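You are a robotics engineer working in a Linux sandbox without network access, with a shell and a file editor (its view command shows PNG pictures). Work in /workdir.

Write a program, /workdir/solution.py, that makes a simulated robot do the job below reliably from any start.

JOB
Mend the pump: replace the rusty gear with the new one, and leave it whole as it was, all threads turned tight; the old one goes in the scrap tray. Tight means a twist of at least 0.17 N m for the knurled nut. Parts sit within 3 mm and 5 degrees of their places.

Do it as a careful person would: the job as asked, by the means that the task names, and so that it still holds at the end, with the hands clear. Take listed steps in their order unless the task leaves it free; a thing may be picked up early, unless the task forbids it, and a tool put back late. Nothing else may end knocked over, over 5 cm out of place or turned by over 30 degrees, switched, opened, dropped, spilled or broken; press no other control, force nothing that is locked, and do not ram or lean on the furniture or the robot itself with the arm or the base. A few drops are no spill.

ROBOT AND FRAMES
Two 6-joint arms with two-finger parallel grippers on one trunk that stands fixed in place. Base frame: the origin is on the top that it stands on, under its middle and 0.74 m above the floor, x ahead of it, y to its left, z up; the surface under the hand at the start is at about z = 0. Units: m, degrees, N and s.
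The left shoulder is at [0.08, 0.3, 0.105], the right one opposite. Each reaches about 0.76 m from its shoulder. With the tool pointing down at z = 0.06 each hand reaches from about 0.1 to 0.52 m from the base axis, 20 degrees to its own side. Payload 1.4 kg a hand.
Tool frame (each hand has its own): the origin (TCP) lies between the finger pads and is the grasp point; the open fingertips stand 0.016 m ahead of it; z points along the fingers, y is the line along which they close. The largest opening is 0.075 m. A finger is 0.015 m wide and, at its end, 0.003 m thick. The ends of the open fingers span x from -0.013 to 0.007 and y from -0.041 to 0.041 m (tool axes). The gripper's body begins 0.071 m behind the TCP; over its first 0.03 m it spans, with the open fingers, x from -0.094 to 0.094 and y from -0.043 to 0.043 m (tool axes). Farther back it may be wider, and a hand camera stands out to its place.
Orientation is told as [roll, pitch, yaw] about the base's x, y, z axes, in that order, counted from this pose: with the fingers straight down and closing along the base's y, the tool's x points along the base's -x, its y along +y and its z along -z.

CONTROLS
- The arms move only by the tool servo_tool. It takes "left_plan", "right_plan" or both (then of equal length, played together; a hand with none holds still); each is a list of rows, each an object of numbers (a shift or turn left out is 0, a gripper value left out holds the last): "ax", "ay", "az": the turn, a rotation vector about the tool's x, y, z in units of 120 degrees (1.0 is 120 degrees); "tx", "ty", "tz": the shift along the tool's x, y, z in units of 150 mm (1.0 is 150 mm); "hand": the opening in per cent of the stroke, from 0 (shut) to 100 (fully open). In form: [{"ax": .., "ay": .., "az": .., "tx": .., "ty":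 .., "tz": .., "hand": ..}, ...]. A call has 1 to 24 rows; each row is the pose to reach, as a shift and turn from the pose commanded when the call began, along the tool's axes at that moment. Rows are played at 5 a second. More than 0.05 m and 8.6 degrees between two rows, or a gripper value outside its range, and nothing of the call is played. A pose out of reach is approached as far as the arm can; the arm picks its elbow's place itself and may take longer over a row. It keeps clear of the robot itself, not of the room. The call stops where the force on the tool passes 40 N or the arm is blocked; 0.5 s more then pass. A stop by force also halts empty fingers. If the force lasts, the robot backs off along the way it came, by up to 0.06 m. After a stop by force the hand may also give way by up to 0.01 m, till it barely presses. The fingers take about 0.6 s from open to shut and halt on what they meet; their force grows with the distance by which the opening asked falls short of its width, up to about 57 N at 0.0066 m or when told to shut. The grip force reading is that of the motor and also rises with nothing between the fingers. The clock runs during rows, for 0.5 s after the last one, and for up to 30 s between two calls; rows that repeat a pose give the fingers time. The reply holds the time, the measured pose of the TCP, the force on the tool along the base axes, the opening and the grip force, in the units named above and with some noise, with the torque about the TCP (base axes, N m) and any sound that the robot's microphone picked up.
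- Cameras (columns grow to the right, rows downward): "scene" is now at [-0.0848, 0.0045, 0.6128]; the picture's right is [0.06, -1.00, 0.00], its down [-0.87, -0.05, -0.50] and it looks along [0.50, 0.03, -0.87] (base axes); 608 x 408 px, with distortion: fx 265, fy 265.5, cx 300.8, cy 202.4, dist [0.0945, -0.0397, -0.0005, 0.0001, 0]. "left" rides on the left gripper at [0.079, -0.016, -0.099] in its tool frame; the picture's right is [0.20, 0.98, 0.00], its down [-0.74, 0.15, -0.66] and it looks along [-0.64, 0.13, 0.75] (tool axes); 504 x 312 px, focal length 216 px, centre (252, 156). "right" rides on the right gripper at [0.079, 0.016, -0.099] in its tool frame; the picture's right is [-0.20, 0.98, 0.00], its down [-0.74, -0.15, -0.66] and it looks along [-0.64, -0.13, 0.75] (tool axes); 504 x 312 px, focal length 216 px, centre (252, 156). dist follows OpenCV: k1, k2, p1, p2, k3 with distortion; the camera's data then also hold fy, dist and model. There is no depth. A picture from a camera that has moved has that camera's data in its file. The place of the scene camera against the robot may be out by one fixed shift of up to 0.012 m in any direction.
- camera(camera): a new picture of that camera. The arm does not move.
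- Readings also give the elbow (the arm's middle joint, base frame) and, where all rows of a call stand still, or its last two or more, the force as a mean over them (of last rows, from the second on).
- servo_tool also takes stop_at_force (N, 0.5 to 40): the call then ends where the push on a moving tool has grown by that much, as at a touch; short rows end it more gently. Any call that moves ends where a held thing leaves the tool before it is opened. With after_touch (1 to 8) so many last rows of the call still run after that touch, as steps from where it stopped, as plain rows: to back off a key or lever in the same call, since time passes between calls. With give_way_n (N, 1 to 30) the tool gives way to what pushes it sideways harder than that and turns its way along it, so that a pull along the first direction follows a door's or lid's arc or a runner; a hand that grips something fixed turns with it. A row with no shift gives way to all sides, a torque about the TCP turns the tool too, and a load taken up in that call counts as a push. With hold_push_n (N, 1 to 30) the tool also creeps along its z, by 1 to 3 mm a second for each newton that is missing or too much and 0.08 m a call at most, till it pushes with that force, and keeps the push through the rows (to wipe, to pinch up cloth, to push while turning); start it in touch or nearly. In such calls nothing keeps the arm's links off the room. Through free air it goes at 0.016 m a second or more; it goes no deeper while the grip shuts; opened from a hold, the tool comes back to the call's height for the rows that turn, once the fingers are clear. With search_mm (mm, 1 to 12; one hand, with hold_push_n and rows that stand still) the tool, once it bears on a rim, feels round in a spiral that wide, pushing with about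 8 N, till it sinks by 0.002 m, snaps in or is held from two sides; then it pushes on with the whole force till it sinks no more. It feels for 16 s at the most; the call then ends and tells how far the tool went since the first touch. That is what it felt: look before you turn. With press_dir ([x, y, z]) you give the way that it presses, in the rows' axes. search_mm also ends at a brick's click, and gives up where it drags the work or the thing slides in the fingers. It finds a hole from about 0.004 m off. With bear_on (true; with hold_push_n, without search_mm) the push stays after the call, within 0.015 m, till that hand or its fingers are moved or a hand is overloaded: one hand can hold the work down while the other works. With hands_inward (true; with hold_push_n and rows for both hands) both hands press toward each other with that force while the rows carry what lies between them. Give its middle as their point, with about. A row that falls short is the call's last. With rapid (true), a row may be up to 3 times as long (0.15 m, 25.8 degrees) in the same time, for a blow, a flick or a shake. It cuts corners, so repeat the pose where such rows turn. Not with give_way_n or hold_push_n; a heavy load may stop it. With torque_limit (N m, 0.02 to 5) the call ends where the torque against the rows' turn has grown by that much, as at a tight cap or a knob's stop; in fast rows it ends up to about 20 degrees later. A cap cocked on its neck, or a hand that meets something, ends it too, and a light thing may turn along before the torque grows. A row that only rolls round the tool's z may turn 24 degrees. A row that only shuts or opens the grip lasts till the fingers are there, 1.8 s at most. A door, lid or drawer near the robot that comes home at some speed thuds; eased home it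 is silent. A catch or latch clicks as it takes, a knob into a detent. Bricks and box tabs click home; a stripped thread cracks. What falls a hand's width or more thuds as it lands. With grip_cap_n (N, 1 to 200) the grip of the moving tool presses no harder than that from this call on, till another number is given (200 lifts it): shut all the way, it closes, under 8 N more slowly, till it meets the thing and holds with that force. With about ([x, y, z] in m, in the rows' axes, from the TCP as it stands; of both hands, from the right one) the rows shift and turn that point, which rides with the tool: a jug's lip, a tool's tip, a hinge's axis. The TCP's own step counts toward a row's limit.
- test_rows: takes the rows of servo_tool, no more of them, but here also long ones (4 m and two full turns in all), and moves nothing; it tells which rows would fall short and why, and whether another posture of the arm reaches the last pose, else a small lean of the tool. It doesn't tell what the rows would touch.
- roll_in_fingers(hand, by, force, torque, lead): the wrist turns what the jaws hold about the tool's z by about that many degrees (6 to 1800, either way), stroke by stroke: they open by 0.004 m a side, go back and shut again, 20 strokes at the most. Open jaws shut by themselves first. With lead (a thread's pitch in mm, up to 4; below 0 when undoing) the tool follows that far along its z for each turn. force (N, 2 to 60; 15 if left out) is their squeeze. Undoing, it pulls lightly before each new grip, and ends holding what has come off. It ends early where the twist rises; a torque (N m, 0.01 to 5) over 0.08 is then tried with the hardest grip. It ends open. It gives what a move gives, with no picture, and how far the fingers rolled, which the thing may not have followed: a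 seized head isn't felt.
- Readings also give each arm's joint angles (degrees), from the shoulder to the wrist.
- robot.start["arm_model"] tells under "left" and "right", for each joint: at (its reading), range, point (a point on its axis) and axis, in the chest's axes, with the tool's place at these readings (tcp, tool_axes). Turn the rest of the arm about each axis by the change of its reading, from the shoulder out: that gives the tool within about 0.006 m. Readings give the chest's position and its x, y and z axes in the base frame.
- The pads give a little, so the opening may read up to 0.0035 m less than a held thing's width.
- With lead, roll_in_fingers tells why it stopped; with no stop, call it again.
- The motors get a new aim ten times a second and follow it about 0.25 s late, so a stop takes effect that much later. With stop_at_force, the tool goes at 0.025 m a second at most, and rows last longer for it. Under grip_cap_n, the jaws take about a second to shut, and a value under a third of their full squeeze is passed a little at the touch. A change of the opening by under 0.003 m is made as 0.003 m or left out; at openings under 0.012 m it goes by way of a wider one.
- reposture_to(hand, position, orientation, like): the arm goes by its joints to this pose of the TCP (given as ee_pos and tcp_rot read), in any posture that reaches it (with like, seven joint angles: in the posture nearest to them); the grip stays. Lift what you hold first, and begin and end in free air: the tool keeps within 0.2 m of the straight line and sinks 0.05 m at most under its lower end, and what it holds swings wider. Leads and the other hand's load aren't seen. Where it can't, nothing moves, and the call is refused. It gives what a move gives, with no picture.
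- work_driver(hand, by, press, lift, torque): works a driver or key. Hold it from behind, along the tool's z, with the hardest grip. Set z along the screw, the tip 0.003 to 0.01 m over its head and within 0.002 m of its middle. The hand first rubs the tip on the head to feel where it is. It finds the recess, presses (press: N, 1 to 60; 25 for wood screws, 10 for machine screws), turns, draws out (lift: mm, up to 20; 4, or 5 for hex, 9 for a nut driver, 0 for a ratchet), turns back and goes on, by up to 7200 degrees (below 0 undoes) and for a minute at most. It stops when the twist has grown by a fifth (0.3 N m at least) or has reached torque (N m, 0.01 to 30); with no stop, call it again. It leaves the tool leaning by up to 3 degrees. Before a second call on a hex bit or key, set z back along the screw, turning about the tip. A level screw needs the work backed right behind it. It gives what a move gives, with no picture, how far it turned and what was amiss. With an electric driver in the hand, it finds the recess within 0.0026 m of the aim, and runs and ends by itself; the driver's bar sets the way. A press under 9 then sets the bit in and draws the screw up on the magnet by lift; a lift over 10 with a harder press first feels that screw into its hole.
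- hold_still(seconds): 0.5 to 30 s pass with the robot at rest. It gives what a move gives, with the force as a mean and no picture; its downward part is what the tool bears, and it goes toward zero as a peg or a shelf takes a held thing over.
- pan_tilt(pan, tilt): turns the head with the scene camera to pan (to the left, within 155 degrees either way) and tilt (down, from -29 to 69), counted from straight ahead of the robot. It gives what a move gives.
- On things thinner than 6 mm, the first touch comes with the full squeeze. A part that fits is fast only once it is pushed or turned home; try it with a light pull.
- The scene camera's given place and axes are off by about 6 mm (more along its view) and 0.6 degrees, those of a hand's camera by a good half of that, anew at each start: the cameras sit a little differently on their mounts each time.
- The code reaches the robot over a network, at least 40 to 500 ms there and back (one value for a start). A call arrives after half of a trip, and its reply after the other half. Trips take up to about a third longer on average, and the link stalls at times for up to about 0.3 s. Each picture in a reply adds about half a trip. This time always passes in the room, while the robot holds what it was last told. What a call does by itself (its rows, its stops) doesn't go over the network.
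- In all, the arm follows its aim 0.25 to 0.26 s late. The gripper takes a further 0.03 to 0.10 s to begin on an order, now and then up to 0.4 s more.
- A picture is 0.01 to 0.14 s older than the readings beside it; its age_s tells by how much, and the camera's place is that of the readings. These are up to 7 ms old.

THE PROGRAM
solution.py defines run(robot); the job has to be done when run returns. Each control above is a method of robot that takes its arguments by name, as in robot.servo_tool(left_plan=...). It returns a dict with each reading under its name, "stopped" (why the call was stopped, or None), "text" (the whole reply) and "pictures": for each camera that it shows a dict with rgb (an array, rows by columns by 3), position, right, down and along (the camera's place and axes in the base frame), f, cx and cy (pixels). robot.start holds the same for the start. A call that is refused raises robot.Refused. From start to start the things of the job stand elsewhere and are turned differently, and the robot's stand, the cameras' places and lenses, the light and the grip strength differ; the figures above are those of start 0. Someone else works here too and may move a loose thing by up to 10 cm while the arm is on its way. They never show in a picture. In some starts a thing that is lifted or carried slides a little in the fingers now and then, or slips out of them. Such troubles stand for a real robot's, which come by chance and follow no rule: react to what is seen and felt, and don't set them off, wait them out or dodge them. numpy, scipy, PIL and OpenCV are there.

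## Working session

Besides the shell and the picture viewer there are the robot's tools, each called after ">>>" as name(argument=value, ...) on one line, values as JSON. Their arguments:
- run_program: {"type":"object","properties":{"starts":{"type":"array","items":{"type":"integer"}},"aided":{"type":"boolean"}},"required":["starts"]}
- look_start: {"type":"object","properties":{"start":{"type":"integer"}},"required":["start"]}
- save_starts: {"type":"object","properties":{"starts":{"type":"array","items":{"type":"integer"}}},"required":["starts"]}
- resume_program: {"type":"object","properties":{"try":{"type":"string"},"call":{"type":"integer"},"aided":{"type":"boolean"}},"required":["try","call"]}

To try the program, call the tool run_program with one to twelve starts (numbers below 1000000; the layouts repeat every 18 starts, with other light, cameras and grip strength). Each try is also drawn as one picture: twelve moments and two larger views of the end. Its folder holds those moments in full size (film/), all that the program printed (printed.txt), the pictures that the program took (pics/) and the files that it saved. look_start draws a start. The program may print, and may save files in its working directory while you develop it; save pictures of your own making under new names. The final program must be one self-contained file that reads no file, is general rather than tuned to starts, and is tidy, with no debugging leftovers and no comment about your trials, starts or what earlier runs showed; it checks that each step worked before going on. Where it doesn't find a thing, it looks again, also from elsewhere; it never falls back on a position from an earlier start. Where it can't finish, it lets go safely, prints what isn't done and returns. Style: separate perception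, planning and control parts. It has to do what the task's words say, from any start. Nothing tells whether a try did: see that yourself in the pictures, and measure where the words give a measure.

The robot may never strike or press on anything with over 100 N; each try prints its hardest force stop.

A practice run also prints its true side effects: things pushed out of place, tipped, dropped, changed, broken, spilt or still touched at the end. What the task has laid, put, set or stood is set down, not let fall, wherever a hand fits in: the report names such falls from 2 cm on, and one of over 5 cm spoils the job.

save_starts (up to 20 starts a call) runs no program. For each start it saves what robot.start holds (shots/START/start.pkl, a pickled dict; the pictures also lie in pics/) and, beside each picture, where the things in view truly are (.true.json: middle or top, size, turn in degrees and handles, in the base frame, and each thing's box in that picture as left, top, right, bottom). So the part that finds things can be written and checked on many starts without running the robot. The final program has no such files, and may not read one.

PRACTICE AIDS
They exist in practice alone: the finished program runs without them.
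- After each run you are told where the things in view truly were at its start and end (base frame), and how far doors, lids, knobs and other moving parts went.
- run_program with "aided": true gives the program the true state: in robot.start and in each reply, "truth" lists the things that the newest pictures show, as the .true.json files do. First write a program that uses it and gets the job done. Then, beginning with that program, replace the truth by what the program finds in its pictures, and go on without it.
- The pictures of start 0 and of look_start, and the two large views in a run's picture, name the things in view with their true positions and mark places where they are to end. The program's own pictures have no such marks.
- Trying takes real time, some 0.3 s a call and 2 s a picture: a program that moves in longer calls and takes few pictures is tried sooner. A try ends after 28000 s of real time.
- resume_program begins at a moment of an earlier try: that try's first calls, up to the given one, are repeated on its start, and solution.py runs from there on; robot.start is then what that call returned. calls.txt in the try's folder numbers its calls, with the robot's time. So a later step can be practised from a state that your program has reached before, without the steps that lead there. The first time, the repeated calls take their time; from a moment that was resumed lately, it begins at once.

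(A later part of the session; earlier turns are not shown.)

```bash
cd /workdir; cat src/f_hand.py src/g_plan.py
```

```text
# ======================================================================================
# Control: one hand
# ======================================================================================

class Trouble(Exception):
    """A step that did not work."""


STROKE = 75 * MM


class Hand:
    """Moves in true poses: it allows for the readings' errors and for the joints' friction."""

    def __init__(self, robot, side):
        self.robot, self.side = robot, side
        self.chain, self.friction = Chain(robot.start, side), Friction()
        self.angles, self.slack = None, 0.0
        self.take(robot.start)
        self.aim, self.aim_known = self.angles.copy(), True
        view = View(robot.start['pictures'][side])
        self.wood = view.wood
        self.calibration = Calibration(self.chain, find_mount(view, read_pose(robot.start, side), self.opening))

    # ---- readings

    def take(self, reply):
        self.reply = reply
        rough = np.array(reply[self.side + '_joint angles'])[JOINTS] * DEG
        now, jacobian = self.chain.solve(rough)
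        scale = 1 / np.r_[[0.04 * MM] * 3, [0.04 * DEG] * 9]
        misfit = np.r_[gap(now, read_pose(reply, self.side)), np.zeros(6)]
        angles = rough + np.linalg.lstsq(np.vstack([jacobian, np.eye(6)]) * scale[:, None], misfit * scale, rcond=None)[0]
        if self.angles is not None:
            self.slack = float(np.clip(self.slack - (angles[0] - self.angles[0]) / (0.17 * DEG), -1, 1))
        self.angles = angles
        self.opening = reply[self.side + '_opening']
        self.squeezes = reply[self.side + '_finger_force'] > 12 and self.opening > 1 * MM
        self.force = np.array(reply[self.side + '_force'])
        self.moment = np.array(reply[self.side + '_moment'])

    @property
    def pose(self):
        return self.chain.forward(self.angles + self.calibration.offsets(self.slack))

    @property
    def shape(self):
        return gripper_shape(round(self.opening * 2000) / 2000)

    def look(self):
        view = View(self.robot.camera(camera=self.side)['pictures'][self.side], self.wood)
        mount = self.calibration.mount()
        view.tool, view.place = inv(mount), self.pose @ mount
        view.blockers = [(self.shape, view.tool)]
        return view

    # ---- reach

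    def motor_angles(self, T, near=None):
        offsets = self.calibration.offsets(0)
        angles = self.chain.inverse(T, self.chain.usual(T) if near is None else near + offsets)
        return None if angles is None else angles - offsets

    def pose_at(self, angles):
        return self.chain.forward(angles + self.calibration.offsets(0))

    def reaches(self, T, margin=1.5 * DEG):
        return self.chain.room(self.motor_angles(T)) > margin

    def eased(self, T, about=None, margin=1.2 * DEG):
        """Joint angles for the pose, the tool leaning outward as far as the reach demands; None where that won't do."""
        angles = None
        for lean in np.arange(0, 56, 1.5) * DEG:
            angles = self.motor_angles(self.chain.leaned(T, lean, about), angles)
            if self.chain.room(angles) > margin:
                return angles
        return None

    def clears_body(self, T):
        """Near the arm's own foot or the mast, asks the robot whether it would go to this pose."""
        if norm(T[:2, 3] - self.chain.foot) > 0.2 and norm(T[:2, 3]) > 0.17:
            return True
        reply = self.robot.test_rows(**{self.side + '_plan': [self.row(self.motor_angles(T))]})
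        return "robot's body" not in reply['text']

    # ---- motion

    def row(self, aim):
        step = inv(self.chain.forward(self.aim)) @ self.chain.forward(aim)
        values = np.r_[step[:3, 3] / 0.15, turn_vector(step[:3, :3]) / (120 * DEG)]
        return dict(zip(('tx', 'ty', 'tz', 'ax', 'ay', 'az'), map(float, values)))

    def send(self, aims, openings=None, **options):
        """Plays rows that aim the motors at these joint angles; `openings` maps a row's number to the fingers'
        opening from there on. True if all rows were played."""
        limits = np.array([0.045, 8 * DEG]) * (3 if options.get('rapid') else 1)
        rows, last = [], self.aim
        for number, aim in enumerate(aims):
            step = gap(self.chain.forward(last), self.chain.forward(aim))
            count = int(max(np.array([norm(step[:3]), norm(step[3:])]) / limits)) + 1
            rows += [(last + (aim - last) * (k + 1) / count, (openings or {}).get(number)) for k in range(count)]
            last = aim
        for first in range(0, len(rows), 24):
            plan = []
            for aim, opening in rows[first:first + 24]:
                plan.append(self.row(aim))
                if opening is not None:
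                    plan[-1]['hand'] = float(np.clip(100 * opening / STROKE, 0, 100))
            self.take(self.robot.servo_tool(**{self.side + '_plan': plan}, **options))
            if self.reply['stopped'] or 'out of reach' in self.reply['text']:
                log('STOP', brief(self.reply))  #dev
                self.aim, self.aim_known = self.angles.copy(), False
                return False
            self.aim = np.array(aim)
        return True

    def find_aim(self):
        """After a stop it is not known where the motors aim; in free air this sets it anew."""
        if not self.aim_known:
            T = self.chain.forward(self.angles)
            turned = Rotation.from_matrix(T[:3, :3] @ TOOL_DOWN).as_euler('xyz', degrees=True)
            aim = self.angles.copy()
            try:
                self.take(self.robot.reposture_to(hand=self.side, position=T[:3, 3].tolist(), orientation=turned.tolist(),
                                                  like=list(self.reply[self.side + '_joint angles'])))
                self.aim, self.aim_known = aim, not self.reply['stopped']
            except self.robot.Refused:
                pass

    def lead(self, path, free):
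        """Aims that run ahead of a path of joint angles by what the friction holds back, and each joint's last run."""
        aims, aim, at, run = [], self.aim.copy(), self.angles.copy(), np.zeros(6)
        backlash = self.calibration.values[6]
        link = at[0] + self.slack * backlash
        for angles in path:
            angles = angles.copy()
            if abs(angles[0] - link) > 0.03 * DEG:
                angles[0], link = angles[0] + np.sign(angles[0] - link) * backlash, angles[0]
            else:
                angles[0] = at[0]
            step = np.where(np.abs(angles - at) > 0.03 * DEG, angles - at, 0)
            way = np.sign(step)
            lag = self.friction.lag(way)
            if free and norm(path[-1] - self.angles) < 3 * DEG:
                lag = lag + way * np.clip(way * (aim - at - lag), 0, 0.25 * DEG)
            aim = np.where(way, angles + lag, aim)
            run = np.where(way * run < 0, 0, run) + step
            at = at + step
            aims.append(np.clip(aim, self.chain.limits[:, 0] + 0.1 * DEG, self.chain.limits[:, 1] - 0.1 * DEG))
        return aims, run

    def follow(self, path, openings=None, free=True, **options):
        """Moves through these joint angles, in free air or in touch with something. False if it was stopped."""
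        aims, run = self.lead(path + path[-1:], free)
        whole = self.send(aims, openings, **options)
        if whole and free and self.aim_known:
            self.friction.learn(np.sign(run) * (np.abs(run) > 0.4 * DEG), self.aim - self.angles)
        return whole

    def line(self, start, target, speed, ease=False):
        """Joint angles, row by row, along a straight line (speed in m a second)."""
        change, path = gap(start, target), []
        count = int(np.ceil(5 * max(norm(change[:3]) / speed, norm(change[3:]) / (35 * DEG), 0.01)))
        for share in np.arange(1, count + 1) / count:
            T = moved(start, change[:3] * share, change[3:] * share)
            path.append(self.eased(T) if ease else self.motor_angles(T, path[-1] if path else None))
            if self.chain.room(path[-1]) < -3 * DEG:
                raise Trouble('a pose is out of reach')
        return path

    def go(self, target, speed=0.05, free=True, ease=False, opening=None):
        return self.follow(self.line(self.pose, target, speed, ease), None if opening is None else {0: opening}, free)

    def settle(self, target, within=0.5 * MM, tries=4, point=(0, 0, 0)):
        """Creeps up to a pose until this point of the tool is so near its place, seen from above."""
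        for _ in range(tries):
            error = gap(self.pose @ pose(point), target @ pose(point))
            if norm(error[:3] * (1, 1, 0.3)) < within and norm(error[3:]) < 0.5 * DEG:
                break
            self.go(target, 0.04)
        log('   settled', mmdeg(gap(self.pose @ pose(point), target @ pose(point))), _)  #dev

    def relax(self):
        """Stops pushing, and stays where it is."""
        self.send([self.angles + self.friction.lag(0)] * 2)

    def grip(self, opening, force=200):
        self.send([self.aim] * 2, {0: opening}, grip_cap_n=force)


# ======================================================================================
# Planning: routes, grips and free spots
# ======================================================================================

HOVER = 21 * MM         # from a grip back to where the fingertips are clear of the part
SHALLOWEST = 14.6 * MM  # how far ahead of the TCP the fingers can still hold something

Grip = namedtuple('Grip', 'tool pinch opening')


def clearance(movers, bodies, limit):
    """About how near the moving (shape, pose) pairs come to the standing ones, `limit` at most."""
    for shape, T in movers:
        for other, place in bodies:
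            between = inv(place) @ T
            limit = other.distance(apply(between, shape.skin), limit)
            limit = shape.distance(apply(inv(between), other.skin), limit)
    return limit


def lowest(movers):
    return min(apply(T, shape.corners)[:, 2].min() for shape, T in movers)


def gripper_at(tool, opening):
    return [(gripper_shape(round(opening, 3)), tool)]


def distance_to(thing, points):
    """From points (x, y) to the thing's footprint."""
    corners = apply(inv(level(thing.place)) @ thing.place, thing.shape.corners)[:, :2]
    local = (np.asarray(points) - thing.place[:2, 3]) @ spin(yaw_of(thing.place))[:2, :2]
    return np.linalg.norm(np.maximum(0, np.maximum(corners.min(0) - local, local - corners.max(0))), axis=-1)


def lean_of(hold):
    """The angle between the fingers and the downward axis of a part that is held so."""
    return np.pi - tilt_of(hold)


class Planner:
    MARGIN = 11 * MM        # kept from everything on the way
    CRUISE = 42 * MM        # the hand and its load stay this far above the bench, over what may have been moved there

    def __init__(self, hand, bench):
        self.hand, self.bench = hand, bench

    def route(self, target, load, opening):
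        """Joint angles, row by row, that lead up, across and down to the target."""
        hand, here = self.hand, self.hand.pose
        carried = gripper_at(np.eye(4), max(opening, hand.opening)) + load
        bodies = self.bench.bodies()
        floor = self.CRUISE if norm((target - here)[:2, 3]) > 25 * MM else 5 * MM
        pace = np.array([0.03, 7 * DEG]) if load else np.array([0.045, 16 * DEG])

        def is_clear(angles, margin):
            movers = [(shape, hand.pose_at(angles) @ T) for shape, T in carried]
            return lowest(movers) > floor and clearance(movers, bodies, margin) >= margin

        for margin, height in itertools.product((self.MARGIN, 3 * MM), np.arange(0.03, 0.21, 0.008)):
            tops = [moved(T, UP * max(0, height - T[2, 3])) for T in (here, target)]
            first, last = (hand.eased(T) for T in tops)
            if first is None or last is None or not is_clear(first, margin) or not is_clear(last, margin):
                continue
            change = gap(*tops)
            count = int(max(norm(change[:3]) / pace[0], np.abs(last - first).max() / pace[1], norm(change[3:]) / pace[1])) + 1
            if all(is_clear(angles, margin) for angles in np.linspace(first, last, 2 * count + 3)[1:-1]):
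                even = np.linspace(0, 1, int(1.3 * count) + 2)
                across = [first + (last - first) * share for share in (1 - np.cos(np.pi * even)) / 4 + even / 2]
                up = hand.line(here, tops[0], 0.07, True) if tops[0][2, 3] > here[2, 3] + 1 * MM else []
                down = hand.line(tops[1], target, 0.07, True) if tops[1][2, 3] > target[2, 3] + 1 * MM else []
                return up + across + across[-1:] * bool(down) + down
        raise Trouble('there is no clear way for the hand')

    def is_free(self, tool, opening, without, margin):
        """Whether the gripper fits in at this pose."""
        movers = gripper_at(tool, opening)
        return (lowest(movers) > -6 * MM and min(apply(tool, loft.rings)[..., 2].min() for loft in PALM) > 10 * MM
                and clearance(movers, self.bench.bodies(without), margin) >= margin)

    def viewpoint(self, point, side=0, distance=0.11):
        """A pose from which the hand's camera sees what is round this point, from so many degrees to one side; None if
        there is none."""
        hand = self.hand
        for farther, turned in itertools.product((0, 0.03, 0.06), (0, -20, 20, -45, 45, -90, 90)):
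            tool = pointing_down(point, hand.chain.bearing(point) + (side + turned) * DEG)
            angles = hand.eased(tool @ pose([0.02, 0, -distance - farther]), np.asarray(point), 3 * DEG)
            if angles is not None and self.is_free(hand.pose_at(angles), STROKE, None, self.MARGIN + 3 * MM):
                return hand.pose_at(angles) if hand.clears_body(hand.pose_at(angles)) else None
        return None

    def over_pump(self, turned, height, back):
        """A pose for looking at the whole pump."""
        centre = self.bench.pump.place[:3, 3] * (1, 1, 0)
        return pointing_down(centre + UP * height, self.hand.chain.bearing(centre) + turned * DEG) @ pose([back, 0, 0])

    # ---- at the pump

    def mounted_grip(self, part, pinch):
        """The grip, in the pump's frame, that takes a mounted part."""
        pump, point = self.bench.pump.place, apply(part.seat, pinch.tcp) + UP * part.rise
        for turned in (0, 180, 30, -30, 150, -150, 60, -60) if part.is_round else (0, 180):
            tool = pointing_down(point, part.approach + turned * DEG)
            if (self.hand.reaches(pump @ tool, 4 * DEG) and self.is_free(pump @ tool, pinch.snug, part, 1 * MM)
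                    and self.hand.reaches(backed(pump @ tool, part.mouth - part.seat[2, 3] - part.rise + 4 * MM))):
                return Grip(tool, pinch, pinch.snug)
        raise Trouble(f'the {part.name} is out of reach')

    def seating(self, part, pinch, hold, approach):
        """The pose in the pump's frame in which the part, held so, can be put in with the tool's heading nearest to
        `approach`. None if it cannot be put in with this hold."""
        hand, pump = self.hand, self.bench.pump.place
        if lean_of(hold) > 5 * DEG or pinch.width != part.pinch.width or (not part.period and norm(hold[:2, 3]) > 3.5 * MM):
            return None
        seats = [part.seat @ spin(k * part.key) for k in range(round(360 * DEG / part.key))]
        for seat in sorted(seats, key=lambda seat: abs(wrap(heading(seat @ inv(hold)) - approach))):
            tool = pump @ seat @ inv(hold)
            if (hand.reaches(tool, 4 * DEG) and hand.reaches(moved(tool, UP * (part.mouth - seat[2, 3] + 5 * MM)))
                    and self.is_free(moved(tool, UP * 1.5 * MM), pinch.snug, part, 1.5 * MM)):
                return seat
        return None

    def stroke(self, centre, low, high):
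        """The widest range of headings, half a turn at most, through which the tool can turn about a stud."""
        hand = self.hand
        yaws = hand.chain.bearing(centre[:3, 3]) - yaw_of(centre) + np.arange(-110, 111, 10) * DEG
        good = [all(hand.reaches(centre @ pointing_down(UP * z, yaw)) for z in (low, high)) for yaw in yaws]
        for span in range(18, 2, -1):
            firsts = [k for k in range(len(yaws) - span) if all(good[k:k + span + 1])]
            if firsts:
                first = firsts[len(firsts) // 2]
                return yaws[first], yaws[first + span]
        raise Trouble('the hand cannot turn at the nut')

    # ---- taking a loose part

    def pinch_poses(self, part):
        """(cost, lean, pinch, tool pose with the TCP at the pinch's point) for all the ways to close the fingers on the
        part as it lies. The less they lean against its axis, the more nearly upright it can be set down."""
        place, down = part.place, -part.place[:3, 2]
        wanted = yaw_of(place) + part.approach if part.key > 100 * DEG else self.hand.chain.bearing(place[:3, 3])
        yaws = np.arctan2(-place[2, 0], place[2, 1]) + np.arange(0, 360, 15) * DEG if part.is_round else np.array([0, np.pi])
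        for rank, pinch in enumerate(part.pinches):
            lines = np.array([UP, -UP]) if pinch.axis == 'z' else np.c_[np.cos(yaws), np.sin(yaws), 0 * yaws]
            for line in lines @ place[:3, :3].T:
                if abs(line[2]) > np.sin(50 * DEG):
                    continue
                ahead = unit(line * line[2] - UP)
                square = pose(apply(place, pinch.point), np.c_[np.cross(line, ahead), line, ahead])
                best = round(np.clip(np.arctan2(down @ square[:3, 0], down @ ahead) / DEG, -45, 45))
                for pitch in np.unique([best, 0, 12, -12, 24, -24, 33, -33, 42, -42]) * DEG:
                    tool = square @ pose(rotation=turn([0, pitch, 0]))
                    lean = angle_between(tool[:3, 2], down)
                    lean = min(lean, np.pi - lean) if part.two_faced else lean
                    slant = 0.6 * abs(np.arcsin(line[2])) + 0.15 * abs(pitch)
                    yield lean + slant + 6 * DEG * rank + 0.05 * abs(wrap(heading(tool) - wanted)), lean, pinch, tool

    def fitted_grip(self, part, pinch, tool, opening, margin):
        """The grip with the fingers as deep as there is room for them; None if there is no room or no reach."""
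        hand, bottom = self.hand, lowest([(part.shape, part.place)])
        floor = (bottom if bottom < 5 * MM else 0) + 0.3 * MM
        deepest = max(pinch.depth, (floor - lowest(gripper_at(tool, opening))) / -tool[2, 2])
        if deepest > SHALLOWEST or not hand.reaches(backed(tool, deepest), 3 * DEG):
            return None
        for depth in np.linspace(deepest, SHALLOWEST, 3):
            T = backed(tool, depth)
            if (clearance(gripper_at(T, pinch.width + 4 * MM), [(part.shape, part.place)], 1 * MM) > 0
                    and self.is_free(moved(T, UP * margin), opening, part, margin)):
                way_in = all(self.is_free(backed(T, back), opening, part, 1 * MM) for back in np.array([0.5, 1, 2]) * HOVER)
                return Grip(T, pinch, opening) if way_in and hand.reaches(backed(T, HOVER)) and hand.clears_body(T) else None
        return None

    def grips(self, part, most_lean=np.pi):
        """The grips in which the hand can take the part where it lies; the handiest first."""
        options = [(cost + extra * DEG, pinch, tool, opening, margin * MM)
                   for cost, lean, pinch, tool in self.pinch_poses(part) if lean <= most_lean
                   for extra, opening, margin in ((0, pinch.wide, 5), (20, pinch.wide, 1), (30, pinch.snug, 1))]
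        options.sort(key=lambda option: option[0])
        return filter(None, (self.fitted_grip(part, *option[1:]) for option in options))

    def best_grip(self, part, for_pump):
        """For the pump, that is one in which the part can be put in, if there is any."""
        suited = (grip for grip in (self.grips(part, 4 * DEG) if for_pump else ())
                  if self.seating(part, grip.pinch, inv(grip.tool) @ part.place, part.approach) is not None)
        for grip in itertools.chain(suited, self.grips(part)):
            return grip
        raise Trouble(f'the hand cannot get at the {part.name}')

    # ---- setting a part down

    def free_spots(self, part, space):
        """Points (x, y) on the bench with so much space round the part; the nearest to the pump first."""
        bench = self.bench
        points = GRID[::4, ::4].reshape(-1, 2)
        things = [thing for thing in (bench.pump, bench.leaflet, *bench.loose_things(part)) if thing.place is not None]
        room = np.min([distance_to(thing, points) for thing in things]
                      + [np.linalg.norm(points - point, axis=1) for point in bench.shunned], 0)
        reach = np.linalg.norm(points - self.hand.chain.foot, axis=1)
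        good = (room > part.radius + 24 * MM) & (reach > 0.2) & (reach < 0.39) & (points[:, 0] > 0.13 + part.radius)
        cost = np.linalg.norm(points - bench.pump.place[:2, 3], axis=1) + 0.5 * points[:, 0]
        cost += 5 * np.maximum(0, part.radius + space - room)
        return points[good][np.argsort(cost[good])]

    def rest_slots(self, part):
        bench = self.bench
        if part.is_round or bench.rest.place is None:
            return []
        slots = sorted((bench.rest.place @ pose([x, 0, bench.rest.height]) for x in (-0.04, 0.04)), key=lambda T: T[0, 3])
        return [T @ spin(yaw) for T in slots for yaw in (0, np.pi)
                if all(distance_to(other, T[:2, 3]) > 0.04 for other in bench.loose_parts(part))
                and all(norm(point - T[:2, 3]) > 0.03 for point in bench.shunned)]

    def bench_places(self, part, pinch, hold):
        """Poses in which the part or a fingertip touches the bench: as nearly upright as the wrist may allow and turned
        as in the pump, or else on its side so that the wrist can lean farther the next time."""
        fingers, lean = inv(hold)[:3, 2], lean_of(hold)
        azimuth = np.arctan2(fingers[1], fingers[0])
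        spots = self.free_spots(part, 24 * MM if lean < 25 * DEG else 70 * MM)[:48:3]
        for tilt in np.arange(max(0, lean - 48 * DEG), lean + 1 * DEG, 6 * DEG):
            tipped = pose(rotation=turn(tilt * np.array([-np.sin(azimuth), np.cos(azimuth), 0]))) @ pose(-part.middle)
            height = -lowest([(part.shape, tipped)] + gripper_at(tipped @ inv(hold), pinch.snug))
            for x, y in spots:
                if lean < 25 * DEG:
                    yaws = yaw_of(self.bench.pump.place) + np.array([0, 45, -45, 90, -90, 135, -135, 180]) * DEG
                else:
                    yaws = self.hand.chain.bearing((x, y)) - azimuth + np.array([90, -90, 60, -60, 30, -30, 0]) * DEG
                yield from (pose([x, y, height]) @ spin(yaw) @ tipped for yaw in yaws)

    def parking(self, part, pinch, hold):
        """Where to put the part for the time being, and whether that is on the ribbed rest."""
        hand, slots = self.hand, self.rest_slots(part) if lean_of(hold) < 25 * DEG else []
        for number, place in enumerate(itertools.chain(slots, self.bench_places(part, pinch, hold))):
            tool = place @ inv(hold)
            if (self.is_free(moved(tool, UP * 2 * MM), pinch.wide, part, 3 * MM) and hand.reaches(tool, 4 * DEG)
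                    and hand.reaches(moved(tool, UP * 0.025)) and self.is_free(backed(tool, HOVER), pinch.wide, part, 3 * MM)
                    and hand.clears_body(tool)):
                return place, number < len(slots)
        raise Trouble(f'there is no room to put the {part.name} down')

    def into_tray(self, part, pinch, hold):
        """The tool pose that sets the part on the tray's floor, leaning as little as the reach allows."""
        hand, tray = self.hand, self.bench.tray
        points = [apply(tray.place, [x, y, 0.004]) for x in (-0.03, 0, 0.03) for y in (-0.015, 0, 0.015)]
        points.sort(key=lambda point: norm(point[:2] - hand.chain.foot))
        for lean, point, turned in itertools.product(np.arange(0, 61, 4) * DEG, points[:5], (60, 90, 30, 0, -30, -60)):
            tool = hand.chain.leaned(pointing_down(point, hand.chain.bearing(point) + turned * DEG), lean)
            bottom = lowest([(part.shape, tool @ hold)] + gripper_at(tool, pinch.snug))
            tool = moved(tool, np.r_[(point - apply(tool @ hold, part.middle))[:2], point[2] - bottom])
            if (hand.reaches(tool, 3 * DEG) and hand.reaches(moved(tool, UP * 0.045))
                    and self.is_free(tool, pinch.wide, part, 8 * MM) and hand.clears_body(tool)):
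                return tool
        raise Trouble('the scrap tray is out of reach')
```

```bash
cd /workdir; cat src/h1_carrier.py src/h2_scout.py
```

```text
# ======================================================================================
# Control: moving the working hand with its load
# ======================================================================================

class Slipped(Trouble):
    """The held part has left the fingers."""


GOOD_FIT = 0.33         # the least score at which the pump or a held part counts as seen


class Carrier:
    """Moves the working hand, and keeps track of what it holds."""

    def __init__(self, robot):
        self.robot, self.bench = robot, Bench()
        self.hand, self.idle = Hand(robot, 'left'), Hand(robot, 'right')
        self.planner = Planner(self.hand, self.bench)
        self.held = self.pinch = None   # the part in the hand, and how the fingers have it
        self.hold = self.grasp = None   # its pose in the tool frame: as last seen, and as it was taken or has slid

    def look(self):
        """A picture of the hand's camera; it also tells how the held part sits in the fingers."""
        view = self.hand.look()
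        if self.held:
            hold, score = fit_in_hand(view, self.held, self.grasp)
            if score > GOOD_FIT:
                self.hold = hold
                if not is_near(self.grasp, hold, 2.5 * MM, 3.5 * DEG):
                    self.grasp = hold
            view.blockers.append((self.held.shape, view.tool @ self.hold))
            check_held(self, view)  #dev
        return view

    def check_hold(self):
        part = self.held
        if part and self.hand.opening < 0.55 * self.pinch.width - 2 * MM:
            log('SLIPPED', part.name, self.hand.opening, (self.hand.pose @ self.hold)[:3, 3] / MM, brief(self.hand.reply))  #dev
            part.lose(self.hand.pose @ self.hold)
            self.held = None
            raise Slipped(f'the {part.name} slipped from the fingers')

    def move(self, target, speed=0.05, free=True, ease=False):
        whole = self.hand.go(target, speed, free, ease)
        self.check_hold()
        return whole

    def lift(self, height):
        self.move(moved(self.hand.pose, UP * height), 0.035, ease=True)

    def withdraw(self, distance=HOVER):
        self.move(backed(self.hand.pose, distance), ease=True)

    def travel(self, target, opening=None):
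        """Goes over everything to a pose in free air."""
        hand, load = self.hand, [(self.held.shape, self.hold)] if self.held else []
        path = self.planner.route(target, load, hand.opening if opening is None else opening)
        inject(self, path)  #dev
        whole = hand.follow(path, None if opening is None else {min(2, len(path) - 1): opening}, rapid=not load)
        self.check_hold()
        if not whole:
            self.back_off()
            raise Trouble('the hand was stopped on its way')
        hand.find_aim()
        log('travelled', len(path), 'rows', mmdeg(gap(hand.pose, target)))  #dev

    def lower(self, tool, beyond=14 * MM):
        """Goes down to a pose, and so far beyond it, until something bears the load. Returns the height over the pose."""
        hand = self.hand
        height = (hand.pose - tool)[2, 3]
        while height > -beyond:
            height = max(height - 14 * MM, -3.5 * MM) if height > 0 else height - 4 * MM
            self.move(moved(tool, UP * height), 0.025, free=False, ease=True)
            if (hand.pose - tool)[2, 3] > height + 3 * MM:
                break
        log('lowered', mmdeg(gap(tool, hand.pose)), hand.force, height / MM)  #dev
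        return (hand.pose - tool)[2, 3]

    def close_on(self, part, place, grip):
        """Shuts the fingers on a part that is in this pose."""
        hand = self.hand
        hand.grip(0)
        log('closed on', part.name, hand.opening / MM, hand.reply[hand.side + '_finger_force'])  #dev
        if not grip.pinch.fits(hand.opening):
            if not part.mounted:
                part.misses.append(apply(place, part.middle))
                part.lose(place)
            hand.grip(grip.opening)
            raise Trouble(f'the fingers missed the {part.name}')
        hold = inv(hand.pose) @ place
        hold[1, 3] -= apply(hold, grip.pinch.point)[1]
        self.take(part, grip.pinch, hold @ part.turned_over if part.two_faced and hold[2, 2] > 0 else hold)

    def take(self, part, pinch, hold):
        self.held, self.pinch, self.hold, self.grasp = part, pinch, hold, hold
        part.place = None

    def release(self, opening):
        """Stops pushing and opens the fingers. Returns where the part is left."""
        self.hand.relax()
        self.check_hold()
        place, self.held = self.hand.pose @ self.hold, None
        self.hand.grip(opening)
        return place

    def back_off(self):
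        """Ends whatever the hand was at and brings it into free air; a part that is on its pins stays there."""
        hand = self.hand
        hand.relax()
        if self.held and self.held.mounted:
            self.held = None
        if hand.squeezes and not self.held:
            hand.grip(hand.opening + 10 * MM)
        if hand.pose[2, 3] < 0.125:
            (self.lift if self.held else self.withdraw)(HOVER)
        hand.find_aim()


# ======================================================================================
# Control: going to look
# ======================================================================================

class Scout(Carrier):
    """Takes the cameras to where things may be, and notes on the bench what they show."""
    PUMP_VIEWS = ((20, 0.14, 0.02), (-60, 0.13, 0.02), (85, 0.122, 0), (0, 0.11, 0.09), (-15, 0.122, 0),
                  (50, 0.13, 0.04), (-40, 0.13, 0.04))

    def visit(self, viewpoint):
        """Goes to a pose to look from. False if there is no way there."""
        try:
            if viewpoint is not None:
                self.travel(viewpoint, None if self.held else STROKE)
            return viewpoint is not None
        except Slipped:
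            raise
        except Trouble:
            return False

    # ---- getting to know the bench

    def head_views(self, first=None):
        """Pictures of the head's camera, from one direction after the other."""
        if first is not None:
            yield View(first)
        for pan, tilt in ((0, 58), (28, 55), (-28, 55)):
            self.robot.pan_tilt(pan=pan, tilt=tilt)
            yield View(self.robot.camera(camera='scene')['pictures']['scene'])

    def survey(self):
        """Finds the pump and what stands round it, picks the hand to work with and takes the other one away."""
        bench = self.bench
        bench.robot = [(robot_shape(self.robot.start, ('left', 'right')), np.eye(4))]
        for view in self.head_views(self.robot.start['pictures']['scene']):
            if bench.leaflet.place is None:
                bench.leaflet.place = find_leaflet([view])
            for thing in (bench.pump, bench.tray, bench.rest):
                found = discover(view, thing, bench.bodies(), count=3) if thing.place is None else []
                if found and found[0][1] > GOOD_FIT:
                    thing.place = level(found[0][0], 0.0)
                    log('survey', thing.name, found[0][1], thing.place[:2, 3] / MM, yaw_of(thing.place) / DEG)  #dev
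            if all(thing.place is not None for thing in (bench.pump, bench.tray, bench.rest)):
                break
        if bench.pump.place is None:
            raise Trouble('the pump is not to be seen')
        bench.new_gear.leads = list(hints(view, bench.new_gear, bench.bodies(), 5))
        if bench.pump.place[1, 3] * FOOT_Y[self.hand.side] < 0:
            self.hand, self.idle = self.idle, self.hand
            self.planner = Planner(self.hand, bench)
        y = FOOT_Y[self.idle.side]
        self.idle.go(pointing_down([0.25, 1.45 * y, 0.125], np.sign(y) * 35 * DEG), 0.15, ease=True)
        bench.robot = [(robot_shape(self.idle.reply, [self.idle.side]), np.eye(4))]

    def calibrate(self):
        """Looks at the pump from several sides to learn where the hand and its camera truly are."""
        hand, bench, pump = self.hand, self.bench, self.bench.pump
        rough, sightings = pump.place, []
        for values in self.PUMP_VIEWS:
            if len(sightings) == 5 or not self.visit(self.planner.over_pump(*values)):
                continue
            view, shape = hand.look(), bench.pump_shape()
            T, score = fit_afresh(view, shape, pump.place)
            if not hand.calibration.sightings:
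                other, better = fit_afresh(view, shape, pump.place @ spin(np.pi))
                if better > max(score, 0.45):
                    T, score, rough = other, better, rough @ spin(np.pi)
            log('calibrate', score, mmdeg(gap(pump.place, view.place @ T)))  #dev
            if score > 0.45:
                pump.place = hand.calibration.add('pump', rough, (0.01, 0.01, 2 * DEG), hand.angles, hand.slack, T)
                sightings.append((view, T))
                log('   cal', hand.calibration.values[:7] / DEG, pump.place[:2, 3] / MM, yaw_of(pump.place) / DEG)  #dev
        if len(hand.calibration.sightings) < 3:
            raise Trouble("the hand's camera does not make out the pump")
        bench.pump_mean = pump.place
        for thing in (bench.tray, bench.rest, bench.leaflet):
            if thing.place is not None:
                thing.place = moved(thing.place, (pump.place - rough)[:3, 3])
        for view, T in sightings:
            view.place = pump.place @ inv(T)
        self.refine_leaflet([view for view, _ in sightings])

    def refine_leaflet(self, views):
        """The hand's camera tells better where the leaflet's foot runs, but does not see its ends."""
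        leaflet, foot = self.bench.leaflet, find_leaflet(views)
        if leaflet.place is None:
            leaflet.place = foot
        elif foot is not None and abs((inv(foot) @ leaflet.place)[0, 3]) < 0.05:
            leaflet.place = foot @ pose([0, (inv(foot) @ leaflet.place)[1, 3], 0])
        log('leaflet', None if leaflet.place is None else np.r_[leaflet.place[:2, 3] / MM, yaw_of(leaflet.place) / DEG], foot is not None)  #dev

    # ---- at the pump

    def fit_pump(self, view):
        """Pose (in the camera) and score of the pump, as far from its known place as the readings may be out."""
        expected = inv(view.place) @ self.bench.pump_mean
        return view.fit(self.bench.pump_shape(), expected, view.tool, np.r_[[1.5 * MM] * 3, [0.4 * DEG] * 3])

    def sight_pump(self):
        """Renews the pump's place against the hand's. Returns the picture."""
        bench, view = self.bench, self.look()
        T, score = self.fit_pump(view)
        if score < 0.42:
            T, score = max((T, score), fit_afresh(view, bench.pump_shape(), bench.pump_mean), key=lambda fit: fit[1])
        log('   pump', score, mmdeg(gap(bench.pump_mean, view.place @ T)))  #dev
        if score < GOOD_FIT:
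            raise Trouble('the pump is not where it was')
        bench.pump.place = view.place @ T
        return view

    def is_on_pins(self, part):
        """Looks whether the part is on its pins, and notes how far above its seat."""
        rise, tilt, score = rise_on_pump(self.sight_pump(), part, self.bench)
        log('   rise', part.name, rise / MM, tilt / DEG, score, truth_of(self, part))  #dev
        if score < min(part.good_fit, 0.4) or tilt > 8 * DEG:
            return False
        part.mount(rise, tilt)
        return True

    def take_stock(self, part):
        """Finds out what has become of a part after something has gone wrong with it."""
        seat = self.bench.pump_mean @ part.seat
        if part.mounted or (part.is_lost and norm((part.last_at - seat[:3, 3])[:2]) < 25 * MM):
            for side in (0, -50):
                if self.visit(self.planner.viewpoint(apply(seat, part.middle), side, 0.055)) and self.is_on_pins(part):
                    return
            if part.mounted:
                part.lose(seat)
        if part.place is None:
            self.seek(part)

    # ---- on the bench

    def spot(self, thing, view=None):
        """Looks for a loose thing in one picture, first where it was. True if it is there."""
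        view = view or self.look()
        if thing.fallen:
            place, score = follow_up(view, thing, self.bench.bodies(thing))
        else:
            place, score = find_upright(view, thing, self.bench)
        log('   spot', thing.name, 'fallen' * thing.fallen, score, None if place is None else np.r_[place[:3, 3] / MM, yaw_of(place) / DEG, tilt_of(place) / DEG],  #dev
            None if place is None or thing.place is None else mmdeg(gap(thing.place, place)), truth_of(self, thing))  #dev
        if score < thing.good_fit * (0.7 if thing.fallen else 1):
            return False
        thing.put_at(place if thing.place is None else thing.turned_like(place, thing.place))
        return True

    def search_points(self, thing, centre):
        """Points (x, y) to look at: where the head's camera sees something like the thing, and then all over the bench."""
        robot = (robot_shape(self.hand.reply, ('left', 'right')), np.eye(4))
        yield from hints(next(self.head_views()), thing, self.bench.bodies(thing) + [robot], 3)
        points = GRID[35:-40:35, 45:-20:40].reshape(-1, 2)
        yield from points[np.argsort(np.linalg.norm(points - centre[:2], axis=1))]

    def seek(self, thing):
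        """Finds a loose thing: standing where it was or may be, or else a part in whatever way it lies."""
        last = self.bench.pump.place if thing.place is None else thing.place
        if not thing.fallen:
            known = thing.leads if thing.place is None else [last[:2, 3]]
            count = 6 if isinstance(thing, Part) and thing.place is not None else None
            for point in itertools.islice(itertools.chain(known, self.search_points(thing, last[:3, 3])), count):
                if self.visit(self.planner.viewpoint(np.r_[point, 0])) and self.spot(thing):
                    return
        if isinstance(thing, Part):
            if not thing.is_lost:
                thing.lose(last)
            if self.hunt(thing):
                return
        raise Trouble(f'the {thing.name} is not to be found')

    def hunting_grounds(self, part):
        """Groups of viewpoints: where the part was lost, round the pump, and then farther and farther afield."""
        planner = self.planner
        below = part.last_at * (1, 1, 0) + UP * 0.02
        yield [planner.viewpoint(below, side, 0.1) for side in (-45, 45)]
        yield [planner.over_pump(turned, 0.13, 0.02) for turned in (85, 0, -80)]
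        for point in self.search_points(part, below):
            yield [planner.viewpoint(np.r_[point, 0], side) for side in (-35, 35)]

    def gather(self, hunt, viewpoints):
        """Adds pictures from these poses to a hunt. False if none could be taken."""
        bench, taken = self.bench, False
        for _ in filter(self.visit, viewpoints):
            view = self.look()
            T, score = self.fit_pump(view)
            bench.pump.place = view.place @ T if score > 0.42 else bench.pump_mean
            hunt.add(view)
            taken = True
            log('   hunt view', score, truth_of(self, hunt.part))  #dev
        return taken

    def hunt(self, part, rounds=None):
        """Finds a lost part, which may lie any way up and on anything. True if it is found."""
        hunt, doubtful = Hunt(part, self.bench), []
        for number, viewpoints in enumerate(itertools.islice(self.hunting_grounds(part), rounds)):
            leads = hunt.leads(4 if number < 2 else 2) if self.gather(hunt, viewpoints) else []
            for worth, place in sorted(map(hunt.identify, leads), key=lambda found: -found[0]):
                middle = apply(place, part.middle)
                log('   lead', number, worth, middle / MM, tilt_of(place) / DEG)  #dev
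                if worth > 0.6 and hunt.has_room(middle):
                    self.gather(hunt, [self.planner.viewpoint(middle, side, 0.07) for side in (-40, 40)])
                    worth, place = hunt.identify(middle)
                    log('   CLOSE', part.name, worth, apply(place, part.middle) / MM, tilt_of(place) / DEG, yaw_of(place) / DEG)  #dev
                    if worth > 1:
                        self.bench.adopt(part, place)
                        return True
                    hunt.ruled_out.append(middle)
                    doubtful.append((worth, place))
        worth, place = max(doubtful, key=lambda found: found[0], default=(0, None))
        if worth > 0.6:
            self.bench.adopt(part, place)
        return worth > 0.6
```

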